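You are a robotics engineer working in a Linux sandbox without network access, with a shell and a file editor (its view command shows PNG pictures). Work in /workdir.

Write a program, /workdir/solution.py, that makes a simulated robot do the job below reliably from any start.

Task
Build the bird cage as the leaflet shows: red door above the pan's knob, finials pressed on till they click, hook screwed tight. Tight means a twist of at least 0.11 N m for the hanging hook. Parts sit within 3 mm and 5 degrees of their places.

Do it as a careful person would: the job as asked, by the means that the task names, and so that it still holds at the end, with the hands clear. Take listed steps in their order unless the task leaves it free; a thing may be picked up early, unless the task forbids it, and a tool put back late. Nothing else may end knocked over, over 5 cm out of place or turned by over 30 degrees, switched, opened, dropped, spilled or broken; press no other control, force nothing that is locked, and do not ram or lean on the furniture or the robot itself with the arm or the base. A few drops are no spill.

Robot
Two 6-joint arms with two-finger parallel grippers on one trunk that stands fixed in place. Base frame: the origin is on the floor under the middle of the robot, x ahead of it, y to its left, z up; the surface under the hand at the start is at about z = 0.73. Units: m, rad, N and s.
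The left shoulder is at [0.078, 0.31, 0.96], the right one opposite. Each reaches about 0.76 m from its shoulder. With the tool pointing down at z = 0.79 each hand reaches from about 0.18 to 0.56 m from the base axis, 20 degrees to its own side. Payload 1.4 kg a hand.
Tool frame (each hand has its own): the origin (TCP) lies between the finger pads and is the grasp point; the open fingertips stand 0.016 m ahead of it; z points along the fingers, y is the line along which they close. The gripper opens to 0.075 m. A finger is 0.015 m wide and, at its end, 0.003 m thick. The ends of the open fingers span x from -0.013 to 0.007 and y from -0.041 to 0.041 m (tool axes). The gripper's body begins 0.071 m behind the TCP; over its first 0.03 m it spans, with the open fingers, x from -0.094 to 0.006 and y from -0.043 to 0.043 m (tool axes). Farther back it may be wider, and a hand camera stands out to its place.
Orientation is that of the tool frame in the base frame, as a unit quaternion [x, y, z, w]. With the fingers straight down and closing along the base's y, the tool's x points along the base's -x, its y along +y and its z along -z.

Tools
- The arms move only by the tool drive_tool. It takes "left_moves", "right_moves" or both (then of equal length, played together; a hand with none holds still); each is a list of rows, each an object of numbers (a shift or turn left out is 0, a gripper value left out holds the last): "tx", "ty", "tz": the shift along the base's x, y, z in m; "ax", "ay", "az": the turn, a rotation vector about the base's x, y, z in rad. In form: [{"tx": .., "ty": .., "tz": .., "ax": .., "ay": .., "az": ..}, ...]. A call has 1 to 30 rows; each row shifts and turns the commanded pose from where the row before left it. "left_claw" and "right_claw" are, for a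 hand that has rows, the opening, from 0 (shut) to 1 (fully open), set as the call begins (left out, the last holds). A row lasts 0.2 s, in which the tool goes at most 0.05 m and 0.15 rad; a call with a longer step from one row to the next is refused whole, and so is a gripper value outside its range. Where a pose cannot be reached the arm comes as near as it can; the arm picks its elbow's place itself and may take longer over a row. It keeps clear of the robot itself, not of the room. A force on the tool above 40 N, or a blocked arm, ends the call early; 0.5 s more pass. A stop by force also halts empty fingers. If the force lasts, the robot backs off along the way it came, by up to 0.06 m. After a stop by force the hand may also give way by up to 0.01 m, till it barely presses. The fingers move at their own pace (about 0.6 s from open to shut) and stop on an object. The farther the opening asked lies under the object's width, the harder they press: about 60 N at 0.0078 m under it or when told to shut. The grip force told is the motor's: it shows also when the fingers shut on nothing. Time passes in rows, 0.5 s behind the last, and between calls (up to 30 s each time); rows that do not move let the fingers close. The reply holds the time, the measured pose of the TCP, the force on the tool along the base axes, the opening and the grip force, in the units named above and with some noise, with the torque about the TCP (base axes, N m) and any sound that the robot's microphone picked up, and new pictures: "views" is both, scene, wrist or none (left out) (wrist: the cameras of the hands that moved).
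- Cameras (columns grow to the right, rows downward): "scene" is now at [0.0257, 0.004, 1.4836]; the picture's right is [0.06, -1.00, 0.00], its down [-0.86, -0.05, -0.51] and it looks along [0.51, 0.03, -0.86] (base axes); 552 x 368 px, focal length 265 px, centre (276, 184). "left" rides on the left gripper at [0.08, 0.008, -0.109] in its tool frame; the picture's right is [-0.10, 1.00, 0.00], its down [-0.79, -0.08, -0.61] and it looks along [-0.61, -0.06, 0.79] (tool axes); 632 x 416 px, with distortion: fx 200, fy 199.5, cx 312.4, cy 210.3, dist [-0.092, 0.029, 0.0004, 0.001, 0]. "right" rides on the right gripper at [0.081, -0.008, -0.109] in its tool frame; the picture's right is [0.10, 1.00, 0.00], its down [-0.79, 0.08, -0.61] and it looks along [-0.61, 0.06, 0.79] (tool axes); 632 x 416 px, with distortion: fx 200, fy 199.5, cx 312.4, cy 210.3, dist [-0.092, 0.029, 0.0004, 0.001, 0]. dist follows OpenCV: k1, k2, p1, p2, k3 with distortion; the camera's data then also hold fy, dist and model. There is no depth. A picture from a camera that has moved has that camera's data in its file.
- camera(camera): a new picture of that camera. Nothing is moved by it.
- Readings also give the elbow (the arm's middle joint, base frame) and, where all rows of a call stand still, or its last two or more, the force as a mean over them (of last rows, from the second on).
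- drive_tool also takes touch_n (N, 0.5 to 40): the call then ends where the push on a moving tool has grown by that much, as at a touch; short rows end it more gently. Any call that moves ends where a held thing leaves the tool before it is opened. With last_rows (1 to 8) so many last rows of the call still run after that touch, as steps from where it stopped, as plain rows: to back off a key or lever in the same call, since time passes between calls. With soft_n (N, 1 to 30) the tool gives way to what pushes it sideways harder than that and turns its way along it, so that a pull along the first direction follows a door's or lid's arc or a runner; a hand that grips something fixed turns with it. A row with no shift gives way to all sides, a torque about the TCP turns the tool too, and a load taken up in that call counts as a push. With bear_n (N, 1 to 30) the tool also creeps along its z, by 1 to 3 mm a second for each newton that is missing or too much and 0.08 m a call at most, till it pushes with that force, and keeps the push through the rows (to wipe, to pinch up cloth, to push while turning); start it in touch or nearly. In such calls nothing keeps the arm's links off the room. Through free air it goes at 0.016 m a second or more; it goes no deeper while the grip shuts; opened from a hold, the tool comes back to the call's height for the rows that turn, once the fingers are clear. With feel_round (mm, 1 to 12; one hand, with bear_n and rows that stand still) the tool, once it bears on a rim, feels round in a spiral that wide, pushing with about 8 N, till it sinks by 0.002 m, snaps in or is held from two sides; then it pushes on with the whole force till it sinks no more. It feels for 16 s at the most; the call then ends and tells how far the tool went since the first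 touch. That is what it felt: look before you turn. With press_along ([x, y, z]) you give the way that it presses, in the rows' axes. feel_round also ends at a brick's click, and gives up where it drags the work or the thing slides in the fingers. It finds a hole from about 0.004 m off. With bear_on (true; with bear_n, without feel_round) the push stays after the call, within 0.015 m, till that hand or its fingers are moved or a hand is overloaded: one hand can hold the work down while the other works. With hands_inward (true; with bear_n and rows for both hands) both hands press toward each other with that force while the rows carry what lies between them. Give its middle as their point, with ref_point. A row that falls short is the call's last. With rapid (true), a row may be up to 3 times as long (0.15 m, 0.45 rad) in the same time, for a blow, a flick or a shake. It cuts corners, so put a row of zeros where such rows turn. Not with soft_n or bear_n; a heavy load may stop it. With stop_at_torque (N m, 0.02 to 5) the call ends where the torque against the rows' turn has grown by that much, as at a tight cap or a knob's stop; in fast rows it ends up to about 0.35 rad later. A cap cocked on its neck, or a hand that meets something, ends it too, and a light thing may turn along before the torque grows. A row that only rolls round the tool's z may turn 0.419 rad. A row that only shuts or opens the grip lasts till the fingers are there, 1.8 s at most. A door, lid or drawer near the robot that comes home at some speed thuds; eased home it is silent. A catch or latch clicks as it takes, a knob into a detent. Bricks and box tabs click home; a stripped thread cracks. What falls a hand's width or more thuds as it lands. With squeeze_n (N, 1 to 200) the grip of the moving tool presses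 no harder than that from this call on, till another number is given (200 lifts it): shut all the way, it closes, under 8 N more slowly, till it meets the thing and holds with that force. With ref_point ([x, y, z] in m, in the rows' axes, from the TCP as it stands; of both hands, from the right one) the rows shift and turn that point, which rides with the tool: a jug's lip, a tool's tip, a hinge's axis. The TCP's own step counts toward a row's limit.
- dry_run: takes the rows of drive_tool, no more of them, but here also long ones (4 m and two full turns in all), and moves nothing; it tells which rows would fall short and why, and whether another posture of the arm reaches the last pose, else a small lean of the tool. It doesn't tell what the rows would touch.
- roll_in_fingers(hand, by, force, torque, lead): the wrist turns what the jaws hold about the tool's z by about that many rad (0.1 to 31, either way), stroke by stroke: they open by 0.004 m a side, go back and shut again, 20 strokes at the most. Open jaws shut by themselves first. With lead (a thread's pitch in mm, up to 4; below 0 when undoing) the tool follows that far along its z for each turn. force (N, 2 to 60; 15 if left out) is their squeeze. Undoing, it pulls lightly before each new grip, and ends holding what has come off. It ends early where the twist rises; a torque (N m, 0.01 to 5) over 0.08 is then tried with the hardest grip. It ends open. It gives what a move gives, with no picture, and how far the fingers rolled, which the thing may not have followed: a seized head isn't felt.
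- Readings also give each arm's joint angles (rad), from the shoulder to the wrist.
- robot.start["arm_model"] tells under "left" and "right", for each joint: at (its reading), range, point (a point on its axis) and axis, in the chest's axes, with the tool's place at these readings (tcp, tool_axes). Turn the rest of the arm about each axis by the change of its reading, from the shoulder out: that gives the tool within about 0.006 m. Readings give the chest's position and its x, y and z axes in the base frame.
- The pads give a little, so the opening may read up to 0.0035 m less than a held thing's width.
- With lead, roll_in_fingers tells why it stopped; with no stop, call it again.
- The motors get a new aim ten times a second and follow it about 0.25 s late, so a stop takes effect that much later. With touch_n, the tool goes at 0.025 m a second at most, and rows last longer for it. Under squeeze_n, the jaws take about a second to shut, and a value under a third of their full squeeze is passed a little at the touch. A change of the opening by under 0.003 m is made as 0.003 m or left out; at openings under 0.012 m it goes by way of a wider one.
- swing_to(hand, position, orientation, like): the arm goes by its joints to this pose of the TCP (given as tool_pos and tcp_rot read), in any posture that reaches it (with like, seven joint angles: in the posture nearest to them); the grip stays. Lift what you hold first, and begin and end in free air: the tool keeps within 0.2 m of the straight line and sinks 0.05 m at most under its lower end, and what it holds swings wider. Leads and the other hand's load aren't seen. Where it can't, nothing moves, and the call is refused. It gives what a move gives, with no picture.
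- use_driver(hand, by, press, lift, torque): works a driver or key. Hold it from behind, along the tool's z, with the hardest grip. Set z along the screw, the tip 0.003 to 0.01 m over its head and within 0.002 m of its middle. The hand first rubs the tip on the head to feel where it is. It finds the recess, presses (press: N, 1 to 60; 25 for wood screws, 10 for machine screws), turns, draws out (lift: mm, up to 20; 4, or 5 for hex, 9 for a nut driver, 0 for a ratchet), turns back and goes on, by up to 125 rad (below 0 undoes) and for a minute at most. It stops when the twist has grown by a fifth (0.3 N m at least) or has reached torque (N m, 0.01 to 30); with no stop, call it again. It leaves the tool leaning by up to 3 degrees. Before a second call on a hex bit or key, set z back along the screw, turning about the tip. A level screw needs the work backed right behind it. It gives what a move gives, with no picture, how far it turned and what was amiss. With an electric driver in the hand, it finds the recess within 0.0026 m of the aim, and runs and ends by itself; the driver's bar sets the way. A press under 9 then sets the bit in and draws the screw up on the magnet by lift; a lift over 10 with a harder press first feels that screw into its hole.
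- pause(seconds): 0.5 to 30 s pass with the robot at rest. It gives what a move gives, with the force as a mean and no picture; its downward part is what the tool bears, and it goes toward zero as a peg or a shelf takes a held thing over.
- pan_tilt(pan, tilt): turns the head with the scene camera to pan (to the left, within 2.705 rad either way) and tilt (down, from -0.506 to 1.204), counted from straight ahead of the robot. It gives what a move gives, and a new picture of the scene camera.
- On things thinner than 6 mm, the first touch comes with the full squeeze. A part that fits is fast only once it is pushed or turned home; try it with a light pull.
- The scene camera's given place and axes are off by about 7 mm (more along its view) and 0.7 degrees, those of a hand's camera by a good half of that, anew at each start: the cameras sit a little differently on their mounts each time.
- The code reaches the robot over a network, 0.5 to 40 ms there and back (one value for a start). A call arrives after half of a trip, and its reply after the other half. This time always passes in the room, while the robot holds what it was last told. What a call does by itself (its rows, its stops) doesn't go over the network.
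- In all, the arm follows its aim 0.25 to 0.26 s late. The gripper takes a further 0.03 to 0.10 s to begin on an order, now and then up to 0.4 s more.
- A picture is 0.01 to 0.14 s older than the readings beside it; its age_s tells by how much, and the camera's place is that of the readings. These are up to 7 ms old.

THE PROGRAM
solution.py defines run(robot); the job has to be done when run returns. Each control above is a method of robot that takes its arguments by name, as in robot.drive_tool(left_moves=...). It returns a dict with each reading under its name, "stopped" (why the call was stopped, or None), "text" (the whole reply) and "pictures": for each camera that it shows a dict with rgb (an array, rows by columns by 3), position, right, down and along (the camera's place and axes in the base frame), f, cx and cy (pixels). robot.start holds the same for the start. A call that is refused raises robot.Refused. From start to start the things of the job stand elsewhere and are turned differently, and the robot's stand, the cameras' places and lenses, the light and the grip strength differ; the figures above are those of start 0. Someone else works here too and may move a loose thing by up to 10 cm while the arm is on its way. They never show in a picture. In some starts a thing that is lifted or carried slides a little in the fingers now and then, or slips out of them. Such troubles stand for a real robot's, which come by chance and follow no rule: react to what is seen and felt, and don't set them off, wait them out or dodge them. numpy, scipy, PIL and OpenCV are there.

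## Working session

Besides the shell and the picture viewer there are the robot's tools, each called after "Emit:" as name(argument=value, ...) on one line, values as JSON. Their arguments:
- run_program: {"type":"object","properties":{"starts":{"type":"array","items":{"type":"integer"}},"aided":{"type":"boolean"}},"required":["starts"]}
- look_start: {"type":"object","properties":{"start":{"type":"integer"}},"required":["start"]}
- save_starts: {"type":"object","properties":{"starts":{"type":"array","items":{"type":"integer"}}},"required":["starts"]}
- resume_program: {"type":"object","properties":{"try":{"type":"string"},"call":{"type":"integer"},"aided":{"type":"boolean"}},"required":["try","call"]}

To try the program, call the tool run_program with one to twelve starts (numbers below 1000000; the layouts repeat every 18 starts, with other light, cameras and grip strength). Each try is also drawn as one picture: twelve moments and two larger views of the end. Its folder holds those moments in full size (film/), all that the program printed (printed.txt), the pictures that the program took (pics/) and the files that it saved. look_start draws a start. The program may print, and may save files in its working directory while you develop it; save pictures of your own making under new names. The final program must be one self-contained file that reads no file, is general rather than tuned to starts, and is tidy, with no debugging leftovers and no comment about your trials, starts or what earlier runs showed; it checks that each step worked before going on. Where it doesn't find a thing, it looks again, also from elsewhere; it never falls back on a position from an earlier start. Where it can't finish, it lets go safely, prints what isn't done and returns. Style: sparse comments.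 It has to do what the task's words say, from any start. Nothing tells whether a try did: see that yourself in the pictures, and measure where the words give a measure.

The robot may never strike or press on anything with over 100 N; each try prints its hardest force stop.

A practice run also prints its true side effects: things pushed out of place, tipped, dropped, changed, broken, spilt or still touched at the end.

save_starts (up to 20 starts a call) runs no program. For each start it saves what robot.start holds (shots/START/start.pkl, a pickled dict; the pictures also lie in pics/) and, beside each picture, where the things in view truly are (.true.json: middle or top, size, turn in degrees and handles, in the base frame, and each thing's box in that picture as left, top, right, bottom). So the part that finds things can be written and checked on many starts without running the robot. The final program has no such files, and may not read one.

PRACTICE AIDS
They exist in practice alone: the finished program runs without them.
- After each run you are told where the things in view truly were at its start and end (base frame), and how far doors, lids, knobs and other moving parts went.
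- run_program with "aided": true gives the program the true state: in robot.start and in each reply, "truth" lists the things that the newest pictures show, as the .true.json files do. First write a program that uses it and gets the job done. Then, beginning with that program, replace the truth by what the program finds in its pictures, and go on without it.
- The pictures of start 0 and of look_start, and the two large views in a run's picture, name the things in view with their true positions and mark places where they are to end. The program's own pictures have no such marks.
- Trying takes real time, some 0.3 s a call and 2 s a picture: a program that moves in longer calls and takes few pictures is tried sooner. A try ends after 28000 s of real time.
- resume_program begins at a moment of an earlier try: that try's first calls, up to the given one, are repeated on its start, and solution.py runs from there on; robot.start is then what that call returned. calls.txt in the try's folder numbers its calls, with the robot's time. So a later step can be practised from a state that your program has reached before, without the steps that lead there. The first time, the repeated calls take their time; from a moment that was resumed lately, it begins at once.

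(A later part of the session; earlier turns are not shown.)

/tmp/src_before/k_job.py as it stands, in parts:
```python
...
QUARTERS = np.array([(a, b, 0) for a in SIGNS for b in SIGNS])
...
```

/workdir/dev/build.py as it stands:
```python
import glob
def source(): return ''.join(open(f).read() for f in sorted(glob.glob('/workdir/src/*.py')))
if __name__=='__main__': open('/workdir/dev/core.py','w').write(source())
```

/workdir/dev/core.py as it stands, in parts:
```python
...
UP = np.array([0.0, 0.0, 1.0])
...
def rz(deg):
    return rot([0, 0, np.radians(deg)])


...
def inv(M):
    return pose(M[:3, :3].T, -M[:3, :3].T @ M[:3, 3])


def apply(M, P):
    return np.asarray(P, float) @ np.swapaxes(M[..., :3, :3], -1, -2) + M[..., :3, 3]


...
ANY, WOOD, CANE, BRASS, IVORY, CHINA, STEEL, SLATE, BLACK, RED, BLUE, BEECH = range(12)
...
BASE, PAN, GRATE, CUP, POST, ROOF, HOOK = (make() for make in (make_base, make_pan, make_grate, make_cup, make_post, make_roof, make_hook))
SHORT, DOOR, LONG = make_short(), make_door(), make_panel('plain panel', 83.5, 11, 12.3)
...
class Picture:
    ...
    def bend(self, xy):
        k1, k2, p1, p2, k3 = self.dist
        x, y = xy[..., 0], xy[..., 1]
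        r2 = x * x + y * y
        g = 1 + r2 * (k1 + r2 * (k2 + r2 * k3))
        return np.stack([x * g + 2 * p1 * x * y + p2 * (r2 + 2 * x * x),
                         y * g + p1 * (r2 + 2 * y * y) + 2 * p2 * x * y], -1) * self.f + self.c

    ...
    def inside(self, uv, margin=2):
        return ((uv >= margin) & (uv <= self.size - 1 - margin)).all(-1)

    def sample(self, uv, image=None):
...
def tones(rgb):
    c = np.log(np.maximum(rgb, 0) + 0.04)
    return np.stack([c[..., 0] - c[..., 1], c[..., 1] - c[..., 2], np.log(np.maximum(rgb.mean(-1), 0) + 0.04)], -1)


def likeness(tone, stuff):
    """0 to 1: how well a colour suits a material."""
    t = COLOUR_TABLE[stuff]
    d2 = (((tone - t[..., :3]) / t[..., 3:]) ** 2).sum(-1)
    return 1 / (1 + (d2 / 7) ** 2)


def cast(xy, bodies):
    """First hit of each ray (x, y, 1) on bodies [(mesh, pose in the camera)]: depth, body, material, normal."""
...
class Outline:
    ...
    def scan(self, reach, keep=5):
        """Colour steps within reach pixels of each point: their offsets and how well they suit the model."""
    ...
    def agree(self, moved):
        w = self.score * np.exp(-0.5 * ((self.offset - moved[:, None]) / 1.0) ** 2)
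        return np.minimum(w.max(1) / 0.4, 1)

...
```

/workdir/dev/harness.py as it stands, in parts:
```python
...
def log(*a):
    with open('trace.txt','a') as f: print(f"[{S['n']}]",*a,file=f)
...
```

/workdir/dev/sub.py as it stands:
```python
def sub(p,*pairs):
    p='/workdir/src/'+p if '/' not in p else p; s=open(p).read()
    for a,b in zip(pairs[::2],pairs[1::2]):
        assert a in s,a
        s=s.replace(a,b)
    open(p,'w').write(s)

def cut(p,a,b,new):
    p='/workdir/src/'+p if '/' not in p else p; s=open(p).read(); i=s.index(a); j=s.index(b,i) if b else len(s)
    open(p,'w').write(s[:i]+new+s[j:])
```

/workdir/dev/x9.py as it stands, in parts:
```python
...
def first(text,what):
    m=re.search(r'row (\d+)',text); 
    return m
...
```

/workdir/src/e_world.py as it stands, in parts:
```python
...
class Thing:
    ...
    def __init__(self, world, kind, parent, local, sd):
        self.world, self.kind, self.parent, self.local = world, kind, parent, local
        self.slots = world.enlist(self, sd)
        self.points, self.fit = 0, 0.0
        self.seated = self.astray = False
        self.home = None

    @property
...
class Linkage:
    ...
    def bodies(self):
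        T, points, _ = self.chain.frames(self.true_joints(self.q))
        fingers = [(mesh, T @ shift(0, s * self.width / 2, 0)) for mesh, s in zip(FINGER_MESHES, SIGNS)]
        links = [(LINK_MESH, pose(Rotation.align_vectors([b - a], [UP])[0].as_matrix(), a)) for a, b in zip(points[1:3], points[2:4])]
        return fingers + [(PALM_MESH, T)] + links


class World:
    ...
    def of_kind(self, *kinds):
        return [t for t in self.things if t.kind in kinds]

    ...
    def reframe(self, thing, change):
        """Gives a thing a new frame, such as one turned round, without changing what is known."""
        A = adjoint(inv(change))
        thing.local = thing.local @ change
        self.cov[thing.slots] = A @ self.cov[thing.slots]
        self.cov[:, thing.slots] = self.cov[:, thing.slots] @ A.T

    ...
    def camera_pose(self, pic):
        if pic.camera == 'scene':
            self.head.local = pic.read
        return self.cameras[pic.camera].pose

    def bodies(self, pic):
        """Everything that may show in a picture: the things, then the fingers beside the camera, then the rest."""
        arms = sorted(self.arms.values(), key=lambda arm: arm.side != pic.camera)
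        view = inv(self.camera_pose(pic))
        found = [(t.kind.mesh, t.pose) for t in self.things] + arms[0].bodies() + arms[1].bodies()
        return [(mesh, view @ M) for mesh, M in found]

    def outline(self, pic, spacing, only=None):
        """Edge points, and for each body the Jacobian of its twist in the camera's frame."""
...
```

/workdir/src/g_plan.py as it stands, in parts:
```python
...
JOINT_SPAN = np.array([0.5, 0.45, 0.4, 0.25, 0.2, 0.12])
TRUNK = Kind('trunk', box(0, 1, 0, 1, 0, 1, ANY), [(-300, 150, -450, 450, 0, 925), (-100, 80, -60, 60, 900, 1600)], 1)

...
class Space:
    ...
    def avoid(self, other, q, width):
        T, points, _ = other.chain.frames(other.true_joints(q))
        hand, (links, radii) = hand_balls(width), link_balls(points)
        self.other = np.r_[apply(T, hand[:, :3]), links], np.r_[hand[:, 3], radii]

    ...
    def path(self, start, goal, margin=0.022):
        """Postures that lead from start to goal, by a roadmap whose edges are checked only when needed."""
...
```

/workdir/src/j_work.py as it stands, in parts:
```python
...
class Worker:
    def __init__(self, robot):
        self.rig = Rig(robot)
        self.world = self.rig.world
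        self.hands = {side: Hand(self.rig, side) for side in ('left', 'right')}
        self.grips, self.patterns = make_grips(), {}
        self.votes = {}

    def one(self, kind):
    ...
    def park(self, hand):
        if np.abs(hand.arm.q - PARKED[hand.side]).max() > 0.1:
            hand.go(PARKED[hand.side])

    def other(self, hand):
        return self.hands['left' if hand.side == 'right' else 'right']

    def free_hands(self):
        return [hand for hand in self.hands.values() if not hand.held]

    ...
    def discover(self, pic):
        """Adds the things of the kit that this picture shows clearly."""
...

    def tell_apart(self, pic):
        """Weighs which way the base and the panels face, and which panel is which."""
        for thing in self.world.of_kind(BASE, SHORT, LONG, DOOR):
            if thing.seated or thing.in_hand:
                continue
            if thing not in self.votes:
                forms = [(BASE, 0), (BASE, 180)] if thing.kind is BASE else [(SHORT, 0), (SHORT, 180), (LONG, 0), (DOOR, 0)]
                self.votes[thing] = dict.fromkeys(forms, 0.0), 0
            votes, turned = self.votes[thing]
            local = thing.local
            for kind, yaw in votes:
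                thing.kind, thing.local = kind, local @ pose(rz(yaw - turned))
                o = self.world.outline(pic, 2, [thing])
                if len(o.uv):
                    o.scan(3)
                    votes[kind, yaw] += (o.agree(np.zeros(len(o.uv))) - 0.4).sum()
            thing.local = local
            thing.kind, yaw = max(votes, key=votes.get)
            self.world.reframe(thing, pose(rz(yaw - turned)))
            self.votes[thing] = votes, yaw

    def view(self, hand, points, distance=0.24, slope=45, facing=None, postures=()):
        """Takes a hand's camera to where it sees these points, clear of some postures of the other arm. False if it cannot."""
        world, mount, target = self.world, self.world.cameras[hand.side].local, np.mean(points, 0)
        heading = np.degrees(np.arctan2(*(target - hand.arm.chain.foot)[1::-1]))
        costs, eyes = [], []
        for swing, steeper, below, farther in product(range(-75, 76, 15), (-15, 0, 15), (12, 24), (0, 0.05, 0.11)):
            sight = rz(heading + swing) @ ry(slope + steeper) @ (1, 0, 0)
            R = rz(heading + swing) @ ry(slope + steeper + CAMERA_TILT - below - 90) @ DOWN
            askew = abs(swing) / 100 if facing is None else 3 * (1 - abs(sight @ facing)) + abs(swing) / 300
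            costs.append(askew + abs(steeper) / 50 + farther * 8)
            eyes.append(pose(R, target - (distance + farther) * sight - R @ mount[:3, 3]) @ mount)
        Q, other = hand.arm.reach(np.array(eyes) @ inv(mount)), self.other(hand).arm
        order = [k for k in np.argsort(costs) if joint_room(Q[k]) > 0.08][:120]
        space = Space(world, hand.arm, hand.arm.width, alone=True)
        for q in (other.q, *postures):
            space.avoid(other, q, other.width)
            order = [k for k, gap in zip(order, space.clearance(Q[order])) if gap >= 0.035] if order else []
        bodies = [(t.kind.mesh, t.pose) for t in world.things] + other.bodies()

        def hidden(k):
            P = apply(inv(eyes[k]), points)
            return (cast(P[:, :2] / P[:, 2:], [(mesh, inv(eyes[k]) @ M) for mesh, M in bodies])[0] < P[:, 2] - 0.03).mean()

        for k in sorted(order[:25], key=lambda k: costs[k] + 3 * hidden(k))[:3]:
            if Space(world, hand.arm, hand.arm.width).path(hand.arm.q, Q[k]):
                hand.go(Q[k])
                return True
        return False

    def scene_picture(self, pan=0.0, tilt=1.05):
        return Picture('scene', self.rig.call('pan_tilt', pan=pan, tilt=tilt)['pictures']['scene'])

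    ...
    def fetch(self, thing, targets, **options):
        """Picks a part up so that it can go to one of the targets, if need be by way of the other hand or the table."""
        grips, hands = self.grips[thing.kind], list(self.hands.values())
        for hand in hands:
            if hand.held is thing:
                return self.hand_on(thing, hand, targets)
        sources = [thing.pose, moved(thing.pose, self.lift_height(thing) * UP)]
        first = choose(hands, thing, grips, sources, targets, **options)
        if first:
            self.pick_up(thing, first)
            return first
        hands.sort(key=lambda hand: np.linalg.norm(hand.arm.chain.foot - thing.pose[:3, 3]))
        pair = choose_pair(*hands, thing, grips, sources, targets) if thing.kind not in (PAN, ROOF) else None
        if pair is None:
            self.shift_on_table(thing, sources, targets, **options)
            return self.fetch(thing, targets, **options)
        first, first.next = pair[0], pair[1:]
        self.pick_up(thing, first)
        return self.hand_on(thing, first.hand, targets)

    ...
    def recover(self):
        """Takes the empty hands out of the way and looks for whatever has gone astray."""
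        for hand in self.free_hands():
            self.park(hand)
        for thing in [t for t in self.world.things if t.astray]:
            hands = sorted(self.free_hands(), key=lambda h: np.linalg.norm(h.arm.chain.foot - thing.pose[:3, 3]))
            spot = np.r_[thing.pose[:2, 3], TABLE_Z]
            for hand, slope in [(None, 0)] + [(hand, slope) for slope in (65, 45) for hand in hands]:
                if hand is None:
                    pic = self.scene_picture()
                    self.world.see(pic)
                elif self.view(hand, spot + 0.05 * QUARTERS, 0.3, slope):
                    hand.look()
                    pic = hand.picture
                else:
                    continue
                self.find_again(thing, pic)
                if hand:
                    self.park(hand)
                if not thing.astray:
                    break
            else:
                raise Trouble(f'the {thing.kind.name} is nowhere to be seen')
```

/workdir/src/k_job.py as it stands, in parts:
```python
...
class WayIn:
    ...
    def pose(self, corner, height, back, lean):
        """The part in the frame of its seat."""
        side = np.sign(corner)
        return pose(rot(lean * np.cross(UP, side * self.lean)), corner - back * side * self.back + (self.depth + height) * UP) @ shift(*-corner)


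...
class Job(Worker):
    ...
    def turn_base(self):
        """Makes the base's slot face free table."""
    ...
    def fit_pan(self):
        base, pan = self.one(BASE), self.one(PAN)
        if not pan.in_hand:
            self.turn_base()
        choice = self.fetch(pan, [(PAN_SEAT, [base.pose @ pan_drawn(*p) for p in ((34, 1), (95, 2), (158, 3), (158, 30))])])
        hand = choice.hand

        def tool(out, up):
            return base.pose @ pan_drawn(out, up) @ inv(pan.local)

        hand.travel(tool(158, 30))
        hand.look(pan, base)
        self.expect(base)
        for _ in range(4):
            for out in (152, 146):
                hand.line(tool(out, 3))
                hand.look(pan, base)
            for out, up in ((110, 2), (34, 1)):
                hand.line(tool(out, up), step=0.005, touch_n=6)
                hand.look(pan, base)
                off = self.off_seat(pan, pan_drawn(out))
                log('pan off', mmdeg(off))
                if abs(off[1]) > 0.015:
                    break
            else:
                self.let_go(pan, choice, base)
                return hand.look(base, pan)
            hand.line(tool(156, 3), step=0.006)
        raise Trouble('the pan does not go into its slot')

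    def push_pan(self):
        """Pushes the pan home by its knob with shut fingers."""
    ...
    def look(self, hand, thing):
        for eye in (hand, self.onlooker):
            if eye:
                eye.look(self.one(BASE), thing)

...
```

```bash
cd /workdir && sed -n 300,560p src/k_job.py; cat solution.py dev/harness.py dev/x8.py
```

```text
            log('  ', tag, p, np.degrees(rotvec(M[:3, :3])), hand.force)

        hand.line(tool(way.above, 1, 1), step=0.008)
        self.look(hand, thing)
        tell('hover %s' % np.sign(corner[:2]))
        lean_on(0.5, 0, (0.002, 1, 1), (-way.dip, 1, 1))
        tell('dip')
        if way.lean.any():
            lean_on(0.9, 0.7, (-way.dip, 0, 1))
            tell('slid')
            lean_on(1.6, 0.3, *[(-way.dip - 0.004 * t, 0, 1 - t) for t in (1 / 3, 2 / 3, 1)])
            tell('up')
        lean_on(1, 0, (-way.dip - 0.004, 0, 0))
        self.look(hand, thing)
        tell('seen')
        lowest = inv(choice.seat) @ inv(base.pose) @ thing.pose
        return apply(lowest, way.corners)[:, 2].max() < way.depth - 0.002

    def press(self, thing, choice):
        """Pushes a finial down harder and harder; True once it is heard to snap on."""
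        hand = choice.hand
        self.rig.heard, T = '', hand.pose
        for push in range(8, 33, 4):
            hand.line(T, force=-push * UP)
            if snapped := re.search('heard:.*(snap|click)', self.rig.heard):
                break
        hand.line(T, force=0 * UP)
        log('  pressed', push, bool(snapped), mmdeg(self.off_seat(thing, choice.seat)))
        return bool(snapped)

    def release(self, thing, choice, seat):
        base = self.one(BASE)
        self.let_go(thing, choice, base)
        self.look(choice.hand, thing)
        off = self.off_seat(thing, seat)
        log('seated', thing.kind.name, mmdeg(off), mmdeg(self.world.doubt(thing, base)))
        if thing.kind is not FINIAL:
            self.expect(thing)
            if (np.abs(off) > spread(5, 5, 4, 5, 5, 5 if thing.kind.turns else 180)).any():
                raise Trouble(f'the {thing.kind.name} does not sit right')
        self.world.tie(thing, base, seat, spread(0.8, 0.8, 0.8, 0.7, 0.7, 1))
        thing.seated = True

    def fit_perch(self, thing, seat):
        """A perch is lowered past the top rails at an angle, then turned square over its cradles."""
        base = self.one(BASE)
        ways = [[shift(0, 0, h) @ seat for h in (0, 0.018)] + [at(0, 0, z, yaw) for z in (156, 185, 230)] for yaw in (-20, 20)]
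        choice = self.fetch(thing, [([X @ turn for X in way], [base.pose @ X @ turn for X in way]) for way in ways for turn in PERCH.symmetries()])
        hand, way = choice.hand, choice.seat

        def tool(X):
            return base.pose @ X @ inv(thing.local)

        hand.travel(tool(way[4]))
        hand.look(thing, base)
        for _ in range(3):
            for X in (shift(0, 0, 0.012) @ way[3], way[2], way[1]):
                hand.line(tool(X), step=0.005, touch_n=5)
                hand.look(thing, base)
                log('perch', mmdeg(self.off_seat(thing, X)))
            hand.line(tool(way[0]), step=0.004, force=-0.7 * UP)
            hand.look(thing, base)
            off = self.off_seat(thing, way[0])
            log('down', mmdeg(off))
            if off[2] + 0.08 * abs(off[4]) < 0.004:
                return self.release(thing, choice, way[0])
            hand.line(*map(tool, way[1:]), step=0.005)
        raise Trouble('the perch does not drop into its cradles')

    # ---- the hook

    def fit_hook(self, thing, seat):
        if thing.parent is not self.one(ROOF):
            self.start_thread(thing, seat)
        self.screw_down(thing)
        thing.seated = True

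    def start_thread(self, thing, seat):
        """Sets the nut on the stud and turns it under a light push until it has sunk onto the thread."""
        base, roof = self.one(BASE), self.one(ROOF)
        targets = [(X, [base.pose @ X @ at(0, 0, h, yaw) for h, yaw in ((0, 0), (30, 0), (0, -40), (0, -80))])
                   for X in seat @ at(0, 0, 11) @ HEADINGS[::3]]
        choice = self.fetch(thing, targets)
        hand, yaw = choice.hand, yaw_of(inv(roof.pose) @ base.pose @ choice.seat)

        def tool(height, turn):
            return roof.pose @ at(0, 0, height, yaw - turn) @ inv(thing.local)

        hand.travel(tool(STUD_TOP + 30, 0))
        hand.look(thing, roof)
        checkpoint(self, 'hover')
        for _ in range(5):
            hand.line(tool(STUD_TOP + 5, 0), step=0.008)
            hand.look(thing, roof)
            hand.line(tool(STUD_TOP - 1, 0), step=0.003, force=-1.0 * UP)
            hand.line(*(tool(STUD_TOP - 3, turn) for turn in (20, 40, 60, 40, 20, 0, 20, 40, 60, 80)), force=-1.5 * UP)
            hand.look(thing, roof)
            M = inv(roof.pose) @ thing.pose
            log('thread', M[:3, 3] * 1000)
            if M[2, 3] < (STUD_TOP - 2) * MM and np.linalg.norm(M[:2, 3]) < 0.004:
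                hand.line(hand.pose, force=0 * UP)
                self.world.put(thing, roof, at(0, 0, M[2, 3] / MM, yaw_of(M)), spread(0.2, 0.2, 0.7, 0.2, 0.2, 3))
                hand.open(choice.grips.opening)
                return self.withdraw(choice)
            hand.line(*(tool(STUD_TOP + 5, turn) for turn in (80, 40)))
        raise Trouble('the hook does not go onto its stud')

    def widest_swing(self, thing):
        """The hand and the grip that can turn the hook farthest in one stroke, and the headings that they reach."""
        grips, found = self.grips[HOOK], []
        for hand, index in product(self.hands.values(), range(3)):
            axis = self.one(ROOF).pose @ shift(0, 0, thing.local[2, 3])
            reached = np.tile(joint_room(hand.arm.reach(axis @ HEADINGS @ grips.poses[index])) > 0.08, 2)
            first = np.argmax(reached[1:] & ~reached[:-1]) + 1
            headings = 5 * (first + np.arange(min(np.argmin(reached[first:]), 34)))
            found.append((len(headings), Choice(hand, grips, index, None, 0), headings))
        _, choice, headings = max(found, key=lambda f: f[0])
        if len(headings) < 25:
            raise Trouble('no hand has room to turn the hook')
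        return choice, headings

    def screw_down(self, thing):
        """Turns the nut in strokes, taking it each time with its ring along the fingers, until it is tight."""
        roof, world, (choice, headings) = self.one(ROOF), self.world, self.widest_swing(thing)
        hand, middle = choice.hand, np.median(headings)

        def tool(heading):
            return roof.pose @ at(0, 0, thing.local[2, 3] / MM, heading) @ choice.pose

        def heading():
            return middle + wrap(yaw_of(inv(roof.pose) @ hand.pose @ inv(choice.pose)) - middle)

        def arc(end):
            return [tool(a) for a in np.linspace(heading(), end, 8)[1:]]

        def along_ring(within):
            return headings[np.abs(wrap(headings - yaw_of(thing.local), 180)) < within]

        self.park(self.other(hand))
        away = rz(yaw_of(roof.pose) + middle) @ choice.away
        hand.travel(moved(tool(middle), 0.06 * away), width=choice.grips.opening)
        for back in (0.025, 0):
            hand.look(roof)
            hand.line(moved(tool(middle), back * away), step=0.008)
        snug = False
        for _ in range(60):
            hand.look(roof)
            log('screw', thing.local[:3, 3] * 1000, round(yaw_of(thing.local)), thing.fit, snug)
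            if thing.fit < 0.3:
                thing.astray = True
                raise Trouble('the hook has come off its stud')
            hand.line(*arc(along_ring(33)[-1]), turn=0.13)
            hand.shut(200 if snug else 20)
            start, twist = heading(), 0.0
            if snug:
                for k, end in enumerate(np.arange(start - 2, max(start - 32, headings[0]), -2)):
                    hand.line(tool(end), force=0 * UP)
                    twist = hand.torque[2]
                    log('  twist', k, twist)
                    if twist > TIGHT or (k > 3 and twist < 0.05):
                        break
                snug = twist >= 0.05
            else:
                push = 1.5 if thing.local[2, 3] > (STUD_TOP - 5) * MM else 0
                snug = not hand.line(*arc(headings[0]), turn=0.1, force=-push * UP, stop_at_torque=0.11)
            hand.line(hand.pose, force=0 * UP)
            turned = start - heading()
            thing.local = thing.local @ at(0, 0, -PITCH * turned / 360, -turned)
            world.shake(thing, spread(0, 0, 0.2, 0, 0, 8))
            hand.open(choice.grips.opening)
            if twist > TIGHT:
                hand.look(roof)
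                log('tight', thing.local[:3, 3] * 1000, twist)
                self.withdraw(choice)
                if thing.local[2, 3] < (BOSS_TOP + 2) * MM:
                    return
                raise Trouble('the hook binds before it is down')
        raise Trouble('the hook does not get tight')

    # ---- the whole job

    def fit_next(self, kind, seat):
        """Fits the part of this kind that is already in hand, else the loose one nearest to the middle."""
        self.onlooker = None
        loose = [t for t in self.world.of_kind(kind) if not t.seated]
        thing = min(loose, key=lambda t: (t.home is None, abs(t.pose[1, 3])))
        {PERCH: self.fit_perch, HOOK: self.fit_hook}.get(kind, self.fit)(thing, seat)

    def inspect(self):
        """A last look at the pan, the one part that nothing holds in its place."""
        base, pan = self.one(BASE), self.one(PAN)
        self.world.shake(pan, spread(0, 2, 0, 0, 0, 0))
        for hand in self.hands.values():
            self.park(hand)
        for hand in self.hands.values():
            if self.view(hand, apply(pan.pose, PAN.centres[-2:]), 0.2, 40):
                hand.look(base, pan)
                self.park(hand)
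                break
        log('last pan', mmdeg(self.off_seat(pan, PAN_SEAT)), pan.fit)
        if self.off_seat(pan, PAN_SEAT)[1] < -0.002:
            self.push_pan()
            for hand in self.hands.values():
                self.park(hand)

    def steps(self):
        yield 'finding the kit', self.survey
        yield 'the pan', self.fit_pan
        yield 'bringing the base within reach', self.bring_base_near
        yield 'pushing the pan home', self.push_pan
        for kind, seats in SEATS.items():
            for k, seat in enumerate(seats):
                yield f'{kind.name} {k + 1} of {len(seats)}', partial(self.fit_next, kind, seat)
        yield 'the last check', self.inspect

    def attempt(self, step):
        for tries_left in range(3, -1, -1):
            try:
                if tries_left < 3:
                    self.recover()
                return step()
            except Trouble as trouble:
                log('TROUBLE', trouble)
                checkpoint(self, 'trouble')
                if not tries_left:
                    raise

    def give_up(self):
        """Puts back what the hands hold and takes them clear."""
        for hand in self.hands.values():
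            with suppress(Trouble):
                if hand.held:
                    self.set_down(hand.held, hand.choice, *hand.held.home)
            with suppress(Trouble):
                if hand.held:
                    hand.line(moved(hand.pose, (TABLE_Z - hand.held.pose[2, 3]) * UP), step=0.005, touch_n=3)
            with suppress(Trouble):
                hand.open(OPEN_WIDTH)
                self.park(hand)


def run(robot):
    job = Job(robot)
    steps = list(job.steps())
    for k, (_, step) in enumerate(steps):
        try:
            job.attempt(step)
        except Trouble as trouble:
            job.give_up()
            print(f'Stopped: {trouble}. Not done: ' + ', '.join(name for name, _ in steps[k:]))
            return
    print('The bird cage is built.')
import sys
sys.path.insert(0,'/workdir/dev')
from harness import *
CFG=eval(open('/workdir/dev/cfg.txt').read())
def run(robot):
    job=begin(robot,CFG.get('resume'))
    try:
        if CFG.get('exp'):
            exec(open('/workdir/dev/exp.py').read(),globals()); return experiment(job)
        for k,(name,step) in enumerate(job.steps()):
            if k<getattr(job,'k',0): continue
            if k>=CFG.get('stop',99): break
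            job.k=k; job.attempt(step); job.k=k+1; checkpoint(job,f'step {k} done')
    except Exception:
        log(traceback.format_exc()); print(traceback.format_exc()[-400:])
"""Development wrapper: tracing, overlays, checkpoints."""
import sys,pickle,time,os,traceback,re
sys.path.insert(0,'/workdir/dev')
import core
from core import *
np.set_printoptions(suppress=True,linewidth=200,precision=1)
S=dict(n=0,pic=0,t0=time.time(),job=None,time=0)
def log(*a):
    with open('trace.txt','a') as f: print(f"[{S['n']}]",*a,file=f)
core.log=log
def mmdeg(v): return np.r_[v[:3]*1000,np.degrees(v[3:])]
core.mmdeg=mmdeg
def overlay(w,pic):
    raw=pic.raw; im=cv2.resize(raw[:,:,::-1],None,fx=2,fy=2,interpolation=cv2.INTER_CUBIC)
    im=(255*(im/255.)**0.8).astype(np.uint8); o=w.outline(pic,4)
    if len(o.uv):
        o.scan(4); a=o.agree(np.zeros(len(o.uv)))
        for uv,g in zip(o.uv,a): cv2.circle(im,tuple(np.round(((uv+.5)*2-.5)*8).astype(int)),5,(0,255,0) if g>.5 else (255,0,255),-1,cv2.LINE_AA,3)
    return im if pic.camera=='scene' else im[::-1,::-1]
_pi=Picture.__init__
def pi(self,camera,data): _pi(self,camera,data); self.raw=data['rgb']; self.data={k:v for k,v in data.items()}
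Picture.__init__=pi
_see=World.see
def see(self,pic,watch=()):
    before={t:t.local for t in self.things}; cam=self.camera_pose(pic)
    os.makedirs('ov',exist_ok=True)
    if S.get('keep'): pickle.dump((Dump.dumps((self,pic.camera,pic.data,watch))),open(f"ov/{S['n']}.pkl",'wb'))
    r=_see(self,pic,watch)
    e=mmdeg(untwist(inv(cam)@self.camera_pose(pic)))
    log('see',pic.camera,'inn %.1f %.2f'%(np.linalg.norm(e[:3]),np.linalg.norm(e[3:])),*[f"{t.kind.name}:{t.fit:.2f}/{t.points} {mmdeg(untwist(inv(before[t])@t.local))}" for t in watch])
    cv2.imwrite(f"ov/{S['n']}.jpg",overlay(self,pic),[1,88]); return r
World.see=see
_call=Rig.call
def call(self,name,**k):
    S['n']+=1; r=_call(self,name,**k); S['time']=r.get('time_s',S['time'])
    if 'truth' in r: S['truth']=r['truth']
    if name!='camera':
        h='left' if 'left_moves' in k or k.get('hand')=='left' else 'right'
        extra=[l for l in r['text'].split('\n') if not re.match(r'(time_s|left_|right_|chest|head pan|(left|right) joints allow)',l)]
        log(name,h[0],len(k.get(h+'_moves',())),{a:(round(b,2) if isinstance(b,float) else b) for a,b in k.items() if 'moves' not in a and a!='views'} or '','t',S['time'],'F',r.get(h+'_force'),'w %.1f'%(1000*r.get(h+'_gripper_width',0)),*extra)
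    return r
Rig.call=call
KINDS={k:v for k,v in vars(core).items() if isinstance(v,Kind)}
class Dump(pickle.Pickler):
    def persistent_id(self,o):
        if isinstance(o,Kind):
            for k,v in KINDS.items():
                if v is o: return k
        if isinstance(o,(Picture,)) or (S['job'] is not None and o is S['job'].rig.robot): return 'none'
    @staticmethod
    def dumps(o):
        import io; f=io.BytesIO(); Dump(f).dump(o); return f.getvalue()
class Load(pickle.Unpickler):
    def persistent_load(self,p): return KINDS.get(p)
    @staticmethod
    def loads(b):
        import io; return Load(io.BytesIO(b)).load()
def checkpoint(job,tag):
    os.makedirs('ck',exist_ok=True); rep=job.rig.reply; job.rig.reply=None; pat=job.patterns; job.patterns={}
    open(f"ck/{S['n']}.pkl",'wb').write(Dump.dumps((job,S['n'],tag))); job.rig.reply=rep; job.patterns=pat
    log('== checkpoint',tag,'real %.0f'%(time.time()-S['t0']))
core.checkpoint=checkpoint
def fixup(job):
    for h in job.hands.values():
        if not hasattr(h,'goal'): h.goal,h.lead=h.arm.q.copy(),h.command-h.arm.q
        if not hasattr(h,'strain'): h.strain=np.zeros(6)
        if not hasattr(h,'held'): h.held=h.choice=None; h.grip_width=0
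    for t in job.world.things:
        if not hasattr(t,'home'): t.home=None; t.astray=False
    if os.path.exists('/workdir/dev/fix.py'): exec(open('/workdir/dev/fix.py').read())
def begin(robot,resume=None):
    S['keep']=True
    if resume and robot.start.get('time_s',1)>0:
        job,S['n'],tag=Load.loads(open('/workdir/runs/%s/ck/%d.pkl'%resume,'rb').read()); job.rig.robot=robot; job.grips=make_grips(); fixup(job)
    else: job=Job(robot)
    S['job']=job; return job
import sys; sys.path.insert(0,'/workdir/dev')
from dry import *
def loadpic(run,n):
    w,cam,data,watch=Load.loads(pickle.load(open(f'/workdir/runs/{run}/ov/{n}.pkl','rb'))); return w,Picture(cam,data),watch
def tint(w,pic,thing):
    mesh=thing.kind.mesh; view=inv(w.camera_pose(pic))
    marks=mesh.quads[np.isin(mesh.stuff,(RED,WOOD))]
    if not len(marks): return 0,0
    P=apply(view@thing.pose,marks.reshape(-1,3)); xy=P[:,:2]/np.maximum(P[:,2:],.01); low,high=np.clip((xy.min(0),xy.max(0)),-1.6,1.6)
    xy=np.stack(np.meshgrid(*(np.arange(a,b,1.5/pic.f[0]) for a,b in zip(low,high))),-1).reshape(-1,2)
    _,body,stuff,_=cast(xy,w.bodies(pic)); uv=pic.bend(xy); k=(body==w.things.index(thing))&np.isin(stuff,(RED,WOOD))&pic.inside(uv)
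    if not k.any(): return 0,0
    l=likeness(tones(pic.sample(uv[k])),stuff[k]); return k.sum(),l.mean()
if __name__=='__main__':
  for run in sys.argv[1].split():
    print(run)
    for f in sorted(int(os.path.basename(f)[:-4]) for f in glob.glob(f'/workdir/runs/{run}/ov/*.pkl')):
        w,pic,watch=loadpic(run,f)
        if not(f<23 or any(t.kind is RACK for t in watch)): continue
        L=[t for t in w.of_kind(LONG,DOOR) if not t.seated]
        if not L: continue
        _see=harness._see; _see(w,pic,watch); out=[]
        for t in L:
            for u in L: u.kind=LONG
            t.kind=DOOR; out.append('%4d %.2f'%tint(w,pic,t))
        for t in w.of_kind(SHORT):
            if t.seated: continue
            a=tint(w,pic,t); t.local=t.local@at(0,0,0,180); out.append('   %4d %.2f/%4d %.2f'%(a+tint(w,pic,t))); t.local=t.local@at(0,0,0,180)
        print(f,pic.camera,*out)
```

```bash
cd /workdir && ls runs | tail -8; ls runs/019_start18; cat runs/019_start18/printed.txt | tail -5; grep -n "^\[39[5-9]\]\|^\[40[0-9]\]" runs/019_start18/trace.txt | cut -c1-260; cat dev/dry.py dev/sub.py dev/ad.sh dev/alldry.py
```

```text
017_start22
018_start22
019_start18
019_start19
019_start20
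019_start21
020_start1
fake
calls.txt
ck
film
film.png
ov
pics
printed.txt
solution.py
trace.txt
    ~~~~~~~~~~~~^^
  File "/workdir/dev/core.py", line 1874, in recover
    raise Trouble(f'the {thing.kind.name} is nowhere to be seen')
core.Trouble: the door panel is nowhere to be seen

541:[395] see right inn 0.0 0.00 base:0.40/19 [-0.  0. -0. -0. -0.  0.] plain panel:0.90/165 [-0.3  0.5  0.1  0.4  0.   0.1]
542:[395] seated plain panel [0.5 0.3 0.3 1.  0.2 0.1] [0.7 0.6 0.4 0.5 0.3 0.6]
543:[395] == checkpoint step 15 done real 792
544:[395] fit door panel left 0.25 tilt 35 [-40.   0. 132.] 0.0
545:[396] drive_tool r 16  t 608.0 F [-0.3, 0.2, 0.2] w 23.9
546:[397] drive_tool l 19 {'left_claw': 0.32} t 612.4 F [0.4, -1.3, -0.5] w 23.9
547:[398] see left inn 0.3 0.11 rack:0.84/576 [-0.1 -0.   0.  -0.  -0.   0. ] door panel:0.95/73 [ 0.  0.  0.  0. -0. -0.]
548:[399] drive_tool l 4  t 614.0 F [0.0, 0.3, 0.6] w 23.9
549:[400] see left inn 1.6 0.22 door panel:0.88/81 [ 0.  0. -0.  0. -0. -0.]
550:[401] drive_tool l 6  t 616.0 F [-0.7, 0.1, 0.6] w 23.9
551:[402] drive_tool l 1 {'squeeze_n': 200, 'left_claw': 0.0} t 616.9 F [-0.1, 0.6, 0.2] w 5.2
552:[403] drive_tool l 7  t 618.8 F [0.6, -0.4, -1.0] w 0.0 stopped in row 7 (left hand): the held thing left the tool; the commanded pose is now the measured one
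553:[403] TROUBLE the door panel slipped out
554:[403] == checkpoint trouble real 804
555:[404] drive_tool l 17  t 622.9 F [-0.4, -0.7, -0.3] w 0.0
556:[405] pan_tilt r 0 {'pan': 0.0, 'tilt': 1.05} t 623.9 F [0.0, 0.3, 1.1] w 23.9
557:[405] see scene inn 2.1 0.12
558:[405] find again door panel scene 0.4 [501.2 481.1 725.9]
559:[406] drive_tool l 11  t 627.4 F [-0.3, -0.5, -0.7] w 0.0
560:[407] see left inn 0.4 0.07
561:[407] find again door panel left 0.43 [686.9 523.3 723.9]
562:[408] drive_tool l 11  t 630.9 F [0.2, -0.4, -0.3] w 0.0
563:[409] drive_tool l 15  t 634.6 F [1.2, -0.3, 0.7] w 0.0
"""Offline: run steps from a checkpoint against a kinematic stand-in (no pictures)."""
import sys,os; sys.path.insert(0,'/workdir/dev')
import build; open('/workdir/dev/core.py','w').write(build.source())
os.makedirs('/tmp/dry',exist_ok=True); os.chdir('/tmp/dry')
import harness; from harness import *
def load(run,n):
    job,S['n'],tag=Load.loads(open(glob.glob(f'/workdir/runs/{run}*')[0]+f'/ck/{n}.pkl','rb').read()); job.grips=make_grips(); fixup(job); return job
import glob
core.log=lambda *a:print(*a) if not str(a[0]).startswith('  ') else None
core.checkpoint=lambda *a:None
def follow(self,Q,pauses=(),trust=1,push=None,width=None,**k):
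    self.goal=np.array(Q[-1]); self.arm.q=self.goal.copy(); S['rows']=S.get('rows',0)+len(Q)
    if width is not None: self.arm.width=width
    self.rig.heard='heard: snap'
    return not('stop_at_torque' in k and JOB[0].one(HOOK).local[2,3]<.0475)
def drive(self,rows,width=None,**k):
    self.torque=np.array([0,0,.3]); self.rig.heard='heard: snap'
    if width is not None:
        self.arm.width=width
        if width==0:
            t=min(self.world.things,key=lambda t:(t.kind not in JOB[0].grips,t.kind.distance(apply(inv(t.pose),self.pose[None,:3,3]))[0]))
            self.arm.width=JOB[0].grips[t.kind].width
    return True
JOB=[None]
def look(self,*w):
    for t in self.world.things: t.fit,t.points=1,50
Hand.follow=follow; Hand.drive=drive; Hand.look=look
def go(job,stop=99):
    JOB[0]=job
    for k,(name,step) in enumerate(job.steps()):
        if k<job.k or k>=stop: continue
        t=time.time(); S['rows']=0; step(); job.k=k+1; print('-- step',k,'%.1fs'%(time.time()-t),'rows',S['rows'])
if __name__=='__main__': go(load(sys.argv[1],int(sys.argv[2])))
def sub(p,*pairs):
    p='/workdir/src/'+p if '/' not in p else p; s=open(p).read()
    for a,b in zip(pairs[::2],pairs[1::2]):
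        assert a in s,a
        s=s.replace(a,b)
    open(p,'w').write(s)

def cut(p,a,b,new):
    p='/workdir/src/'+p if '/' not in p else p; s=open(p).read(); i=s.index(a); j=s.index(b,i) if b else len(s)
    open(p,'w').write(s[:i]+new+s[j:])
(python3 dev/alldry.py "$1[0::2]" $2 > /tmp/a.txt 2>&1 &  sleep 3; python3 dev/alldry.py "$1[1::2]" $2 > /tmp/b.txt 2>&1; wait); cat /tmp/a.txt /tmp/b.txt | cut -c1-220 | sort -n
import sys; sys.path.insert(0,'/workdir/dev')
from dry import *
for s in eval(sys.argv[1]):
    job=load('fake',s); out=[]; core.log=lambda *a:out.append(a); t=time.time()
    import io,contextlib
    try:
        with contextlib.redirect_stdout(io.StringIO()): go(job,int(sys.argv[2]) if len(sys.argv)>2 else 99)
        res='ok'
    except Trouble as e: res=f'FAIL step {job.k}: {e}'
    B=job.one(BASE).pose
    fits=[a for a in out if a[0]=='fit']
    print(s,res,'%.0fs'%(time.time()-t),'base',(B[:2,3]*1000).round(),round(yaw_of(B)),'ease %.2f'%job.ease_of_work(B,[]),'slides',sum(a[0]=='slid' for a in out),'picks',len(fits),'early' if len(fits)>1 and fits[1][1]=='grate' and min(i for i,a in enumerate(out) if a is fits[1])<max([0]+[i for i,a in enumerate(out) if a[0]=='slid']) else '','relays',sum(a[0]=='relay' for a in out),'low',[(a[1],float(a[3])) for a in fits if a[3]<-0.2],flush=True)
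```

```bash
cd /workdir && cat > /tmp/e1.py <<'EOF'
import sys; sys.path.insert(0,'/workdir/dev')
from sub import *
sub('g_plan.py',"(-300, 150, -450, 450, 0, 925)","(-300, 172, -450, 450, 0, 930)",
"""        self.other = np.r_[apply(T, hand[:, :3]), links], np.r_[hand[:, 3], radii]""",
"""        radii = np.r_[hand[:, 3], radii]
        self.other = np.r_[apply(T, hand[:, :3]), links], radii + 0.02 * (radii > 0)""")
sub('e_world.py',"        self.home = None\n","        self.home, self.votes, self.turned = None, {}, 0\n")
sub('j_work.py',"        self.votes = {}\n","")
cut('j_work.py',"    def tell_apart(self, pic):","    def view(self, hand",'''    def support(self, pic, thing):
        """How much a picture speaks for a thing as it is now taken to be, by its edges and by a panel's coloured parts."""
        world, mesh = self.world, thing.kind.mesh
        o = world.outline(pic, 2, [thing])
        if not len(o.uv):
            return 0.0
        o.scan(3)
        votes = (o.agree(np.zeros(len(o.uv))) - 0.4).sum()
        if thing.kind in (SHORT, DOOR):
            P = apply(inv(world.camera_pose(pic)) @ thing.pose, mesh.quads[mesh.stuff != CANE].reshape(-1, 3))
            xy = np.clip(P[:, :2] / np.maximum(P[:, 2:], 0.01), -1.6, 1.6)
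            xy = np.stack(np.meshgrid(*(np.arange(a, b, 1.5 / pic.f[0]) for a, b in zip(xy.min(0), xy.max(0)))), -1).reshape(-1, 2)
            _, body, stuff, _ = cast(xy, world.bodies(pic))
            shown = (body == world.things.index(thing)) & (stuff != CANE) & pic.inside(pic.bend(xy))
            votes += (likeness(tones(pic.sample(pic.bend(xy[shown]))), stuff[shown]) - 0.38).sum()
        return votes

    def undecided(self):
        return [t for t in self.world.of_kind(BASE, SHORT, LONG, DOOR) if not (t.seated or t.in_hand)]

    def readings(self):
        """Every way to name the loose panels and to turn them and the base, with its votes, the likeliest first."""
        things = self.undecided()
        kinds = Counter(t.kind for t in things)
        found = [dict(zip(things, forms)) for forms in product(*(t.votes for t in things)) if Counter(k for k, _ in forms) == kinds]
        return sorted(((sum(t.votes[reading[t]] for t in things), reading) for reading in found), key=lambda f: -f[0])

    def tell_apart(self, pic):
        """Weighs which way the base and the panels face, and which panel is which."""
        for thing in self.undecided():
            kind, local = thing.kind, thing.local
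            for form in [(BASE, 0), (BASE, 180)] if kind is BASE else [(SHORT, 0), (SHORT, 180), (LONG, 0), (DOOR, 0)]:
                thing.kind, thing.local = form[0], local @ pose(rz(form[1] - thing.turned))
                thing.votes[form] = thing.votes.get(form, 0) + self.support(pic, thing)
            thing.kind, thing.local = kind, local
        for thing, (kind, yaw) in self.readings()[0][1].items():
            self.world.reframe(thing, pose(rz(yaw - thing.turned)))
            thing.kind, thing.turned = kind, yaw

    def make_sure(self, *kinds):
        """Looks at things from closer by until it is clear what they are and which way they face."""
        for slope, hand in product((35, 20, 55), self.free_hands()):
            (best, reading), *others = self.readings()
            things = [t for t in reading if t.kind in kinds]
            log('sure', [(t.kind.name, t.turned) for t in things], min([best - votes for votes, other in others if any(other[t] != reading[t] for t in things)], default=99))
            if all(best - votes > 40 for votes, other in others if any(other[t] != reading[t] for t in things)):
                return
            points = np.concatenate([apply(t.pose, QUARTERS * t.kind.high / 2 + t.kind.high / 2 * UP) for t in things])
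            self.park(self.other(hand))
            if self.view(hand, points, 0.24, slope, things[0].pose[:3, 1]):
                hand.look()
                self.tell_apart(hand.picture)

''')
sub('j_work.py',"""            if hand.held is thing:
                return self.hand_on""","""            if hand.held is thing:
                self.park(self.other(hand))
                return self.hand_on""",
"""        for hand in self.free_hands():
            self.park(hand)
        for thing in [t for""","""        self.park_both()
        for thing in [t for""",
"""    def other(self, hand):""","""    def park_both(self):
        for hand in self.hands.values():
            with suppress(Trouble):
                self.park(hand)
        for hand in self.hands.values():
            self.park(hand)

    def other(self, hand):""",
"""        for hand in self.hands.values():
            self.park(hand)
        self.discover(self.scene_picture())""","""        self.park_both()
        self.discover(self.scene_picture())""",
"Takes the empty hands out","Takes the hands out")
sub('k_job.py',"""        if not pan.in_hand:
            self.turn_base()""","""        if not pan.in_hand:
            self.make_sure(BASE)
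            self.turn_base()""",
"""        self.onlooker = None
        loose =""","""        self.onlooker = None
        if kind in (SHORT, LONG) and len(self.free_hands()) == 2:
            self.make_sure(kind)
        loose =""",
"""        for hand in self.hands.values():
            self.park(hand)
        for hand in self.hands.values():
            if self.view""","""        self.park_both()
        for hand in self.hands.values():
            if self.view""",
"""            self.push_pan()
            for hand in self.hands.values():
                self.park(hand)""","""            self.push_pan()
            self.park_both()""")
sub('/workdir/dev/harness.py',"""        if not hasattr(t,'home'): t.home=None; t.astray=False""","""        if not hasattr(t,'home'): t.home=None; t.astray=False
        if not hasattr(t,'votes'):
            t.votes,t.turned={},0
            if t.kind in (BASE,SHORT,LONG,DOOR): t.votes={f:100.*(f==(t.kind,0)) for f in ([(BASE, 0), (BASE, 180)] if t.kind is BASE else [(SHORT, 0), (SHORT, 180), (LONG, 0), (DOOR, 0)])}""")
EOF
python3 /tmp/e1.py && cat dev/fake.py && grep -n "cup\|down\|seen\|hover" runs/019_start18/trace.txt | sed -n 1,60p | cut -c1-200
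```

```text
"""Worlds for all layouts from the saved truth, for dry runs."""
import sys; sys.path.insert(0,'/workdir/dev')
from dry import *
import json
NAMES={'cage base':BASE,'sliding pan':PAN,'floor grate':GRATE,'cage roof':ROOF,'feed cup':CUP,'grooved post':POST,'door panel':DOOR,'plain long panel':LONG,'short panel':SHORT,'perch':PERCH}
class Fake:
    class Refused(Exception): pass
def make(s):
    r=Fake(); r.start=pickle.load(open(f'/workdir/shots/{s}/start.pkl','rb')); T={}
    for f in glob.glob(f'/workdir/shots/{s}/pics/*.true.json'):
        for t in json.load(open(f))['things']: T[t['name'],tuple(t['centre'])]=t
    job=Job(r); S['job']=job; w=job.world; P={}
    for t in T.values():
        k=NAMES.get(t['name'])
        if k: P.setdefault(k,[]).append(pose(rz(t['yaw']),(*t['centre'][:2],0)))
    def add(k,M):
        th=w.add(k,w.table,M,ON_TABLE)
        for m,X,sd in CONTENTS.get(k,()): w.add(m,th,X,sd)
    for k in (BASE,PAN,GRATE,ROOF,CUP):
        for M in P.get(k,()): add(k,M@shift(0,.0122*(k is PAN),0))
    def mean(Ms): return np.mean([M[:3,3] for M in Ms],0)
    def axis(Ms): p=np.array([M[:2,3] for M in Ms]); d=p[p[:,1].argmax()]-p[p[:,1].argmin()]; return np.degrees(np.arctan2(d[1],d[0]))
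    add(BLOCK,pose(rz(axis(P[POST])),mean(P[POST])))
    add(REST,pose(P[PERCH][0][:3,:3]@rz(90),mean(P[PERCH])))
    add(RACK,P[LONG][0]@at(0,-26.1,0)); w.of_kind(LONG)[1].kind=DOOR
    for c in ('right','scene'):
        if job.missing():
            see=World.see; World.see=lambda *a:None; ta=Job.tell_apart; Job.tell_apart=lambda *a:None
            job.discover(Picture(c,r.start['pictures'][c])); World.see=see; Job.tell_apart=ta
    note=[k.name for k in job.missing()]
    if STRIP in job.missing(): add(STRIP,pose(rz(10),job.one(ROOF).local[:3,3]+(-0.02,-0.2,0)))
    while CUP in job.missing(): add(CUP,pose(None,job.one(GRATE).local[:3,3]+(0.05*len(w.of_kind(CUP)),-0.2,0)))
    job.set_fences(); job.k=1; job.patterns={}; job.rig.reply=None
    for h in job.hands.values(): h.arm.q=PARKED[h.side].copy(); h.goal=h.arm.q.copy()
    os.makedirs('/workdir/runs/fake/ck',exist_ok=True); open(f'/workdir/runs/fake/ck/{s}.pkl','wb').write(Dump.dumps((job,0,'fake'))); return job,note
def plan(job,title):
    im=np.full((330,620,3),255,np.uint8)
    for t in job.world.things:
        for c,h in zip(t.kind.centres,t.kind.halves):
            q=apply(t.pose,c+h*np.array([(1,1,0),(1,-1,0),(-1,-1,0),(-1,1,0)])); cv2.polylines(im,[np.int32(np.c_[340-500*q[:,1],400-500*q[:,0]])],True,(0,0,200) if t.kind in(BASE,PAN) else (90,90,90),1)
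    cv2.putText(im,str(title),(5,20),0,.7,(0,0,0),2); return im
if __name__=='__main__':
    ims=[]
    for s in range(18):
        job,note=make(s); print(s,note,round(job.front,3)); ims.append(plan(job,s))
    cv2.imwrite('/workdir/v/a.png',np.vstack([np.hstack(ims[i:i+3]) for i in range(0,18,3)]))
98:[75] == checkpoint hover real 141
101:[77]    hover [-1. -1.] [-3.2 -0.9  3.3] [ 2.9 -2.7  0.4] [ 0.6  1.4 -1. ]
110:[82]    seen [-1.1  0.8 -8.4] [ 0.1 -0.5  0.4] [-0.2  1.5  2. ]
113:[84] down [ 0.5 -0.1  0.1  0.1 -0.4  0.3]
120:[88] fit cup right 0.17 tilt 30 [ 0.  0. 27.] 0.0
122:[90] see right inn 4.0 0.73 cup:0.71/51 [-2.3 -1.  -0.   0.  -0.  -0. ]
124:[92] see right inn 0.5 0.24 cup:0.73/60 [-0.5 -0.1  0.  -0.  -0.  -0. ]
128:[96] see right inn 0.3 0.14 cup:0.79/75 [-0.2  0.   0.2 -0.   0.1  0. ]
130:[98] see right inn 1.4 0.46 base:0.86/276 [ 0.3 -0.2 -0.  -0.   0.   0. ] cup:0.74/72 [ 0.   0.  -0.  -0.   0.1 -0. ]
131:[98] == checkpoint hover real 168
133:[100] see right inn 1.4 0.30 base:0.84/347 [-0.1  0.  -0.  -0.  -0.   0. ] cup:0.59/71 [-0.1  0.   0.  -0.   0.  -0. ]
134:[100]    hover [-1. -1.] [-0.6  0.4  0.2] [ 8.1 -7.8 -0.3] [0.5 0.9 0. ]
142:[105] see right inn 1.6 0.27 base:0.85/350 [ 0.  0. -0. -0. -0.  0.] cup:0.70/59 [-0.1 -0.  -0.  -0.   0.1 -0. ]
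143:[105]    seen [-0.8  0.9 -4.5] [-0.2  0.1 -0.4] [0.  0.  1.2]
145:[107] see right inn 0.5 0.07 base:0.85/346 [-0.  0. -0. -0. -0.  0.] cup:0.71/59 [-0.1 -0.  -0.  -0.   0.1 -0. ]
146:[107] down [ 0.8  1.3  4.5  0.  -0.4 -0.2]
149:[110] see right inn 1.5 0.32 base:0.84/323 [-0.1 -0.1 -0.  -0.  -0.  -0. ] cup:0.65/75 [ 0.2 -0.  -0.1 -0.  -0.  -0. ]
150:[110]    hover [-1.  1.] [-0.4 -0.8  1.9] [-8.1 -7.8  0.2] [ 1.   1.5 -0.1]
158:[115] see right inn 0.7 0.16 base:0.88/348 [ 0. -0. -0.  0. -0. -0.] cup:0.69/59 [-0.  -0.  -0.  -0.   0.1 -0. ]
159:[115]    seen [-0.2 -0.2 -6.7] [ 0.1  0.2 -0. ] [ 0.6  1.1 -0.4]
161:[117] see right inn 0.3 0.05 base:0.86/352 [ 0. -0. -0.  0. -0. -0.] cup:0.73/55 [-0.   0.  -0.  -0.   0.1 -0. ]
162:[117] down [ 0.4  0.2  0.5 -0.3  0.2 -0.1]
166:[121] see right inn 0.9 0.19 base:0.90/319 [ 0.  0. -0.  0. -0. -0.] cup:0.91/45 [-0.8  0.5 -0.6 -0.3 -0.3 -0. ]
167:[121] seated cup [ 0.2 -0.4  0.3 -0.2  0.4 -0.3] [0.8 0.5 0.6 0.7 0.8 1. ]
169:[121] fit cup right 0.11 tilt 45 [ 0.  0. 27.] -90.00000000000001
171:[123] see right inn 4.4 0.75 cup:0.63/54 [-0.2 -0.  -0.  -0.  -0.  -0. ]
173:[125] see right inn 1.1 0.13 cup:0.65/58 [-0.3 -0.1 -0.  -0.  -0.  -0. ]
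177:[129] see right inn 0.9 0.05 cup:0.61/64 [ 0.  -0.2  0.5  0.   0.   0. ]
180:[132] see right inn 1.7 0.25 base:0.87/264 [-0.2 -0.1 -0.   0.   0.  -0. ] cup:0.54/62 [-0.   0.1 -0.1  0.1  0.   0.1]
181:[132] == checkpoint hover real 218
183:[134] see right inn 0.6 0.13 base:0.89/297 [ 0. -0.  0.  0.  0.  0.] cup:0.55/54 [-0.   0.1  0.   0.   0.   0. ]
184:[134]    hover [-1. -1.] [-1.  -1.4  4.9] [ 8.4 -8.6  0. ] [-1.1 -1.3 -0.2]
192:[139] see right inn 0.7 0.13 base:0.90/325 [-0. -0.  0. -0.  0. -0.] cup:0.32/46 [-0.  0.  0. -0.  0.  0.]
193:[139]    seen [-0.4  1.7 -3.6] [-0.7 -0.3 -0.1] [ 1.2 -0.6  2.5]
195:[141] see right inn 0.5 0.06 base:0.90/328 [ 0. -0. -0. -0.  0.  0.] cup:0.32/44 [ 0.  0.  0. -0.  0.  0.]
196:[141] down [-1.6 -0.9  5.  -0.5  1.1 -0.2]
199:[144] see right inn 2.0 0.28 base:0.89/290 [ 0.  0.  0. -0.  0.  0.] cup:0.41/61 [-0.  -0.1 -0.   0.1  0.  -0. ]
200:[144]    hover [-1.  1.] [-1.3 -2.6  7.2] [-8.3 -8.4  0.3] [-1.8 -0.5 -0.5]
208:[149] see right inn 2.2 0.27 base:0.89/326 [ 0.  -0.1 -0.  -0.   0.  -0. ] cup:0.22/41 [ 0.   0.1  0.   0.1 -0.   0. ]
209:[149]    seen [-0.8  1.2 -8. ] [ 0.2 -0.2 -0.2] [0.1 0.7 0.3]
211:[151] see right inn 0.4 0.05 base:0.88/329 [ 0. -0. -0. -0.  0.  0.] cup:0.22/41 [ 0.  0. -0.  0.  0.  0.]
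212:[151] down [ 1.2 -0.4  0.8 -0.2 -0.2 -0.4]
216:[155] see right inn 2.2 0.29 base:0.90/270 [-0.1 -0.  -0.  -0.   0.  -0. ] cup:0.73/37 [ 0.3  0.1 -0.3  0.   0.1  0. ]
217:[155] seated cup [ 1.6  0.1  1.5 -0.  -0.1 -0.5] [0.6 1.  0.5 0.8 0.7 1. ]
231:[166] == checkpoint hover real 266
234:[168]    hover [-1. -1.] [-1.9 -1.8  5.9] [ 9.  -9.  -0.4] [ 0.6 -0.5 -0.5]
243:[173]    seen [  0.   -0.9 -13.4] [ 0.6 -0.1 -0. ] [-0.6  0.1 -0.8]
246:[175] down [-0.6 -0.1  0.3  0.   0.5  0.1]
264:[189] == checkpoint hover real 306
267:[191]    hover [-1. -1.] [-0.8 -2.1  3.3] [ 9.1 -8.8 -0.1] [0.6 0.7 0.2]
276:[196]    seen [ 0.1 -1.2 -9.7] [ 0.5 -0.1 -0.3] [0.5 0.5 0.4]
279:[198] down [-1.   0.1  0.3  0.1 -0.  -0.2]
297:[212] == checkpoint hover real 349
300:[214]    hover [-1. -1.] [-0.8 -0.5  6. ] [ 8.7 -8.9 -0.2] [-0.4  0.  -0.6]
309:[219]    seen [  0.6  -0.5 -11.6] [ 0.6  0.  -0.2] [-0.3 -0.2 -1.1]
312:[221] down [ 0.1 -0.3  0.2 -0.1  0.3 -0.1]
332:[237] == checkpoint hover real 406
335:[239]    hover [-1. -1.] [-3.5  0.3  6.9] [ 9.2 -9.1 -0.6] [-0.5  0.6  0.2]
344:[244]    seen [ 0.8  0.7 -9. ] [-0.3  0.2  0.1] [ 0.7  0.4 -1.6]
347:[246] down [-0.1 -0.6  0.1  0.  -0.   0.4]
```

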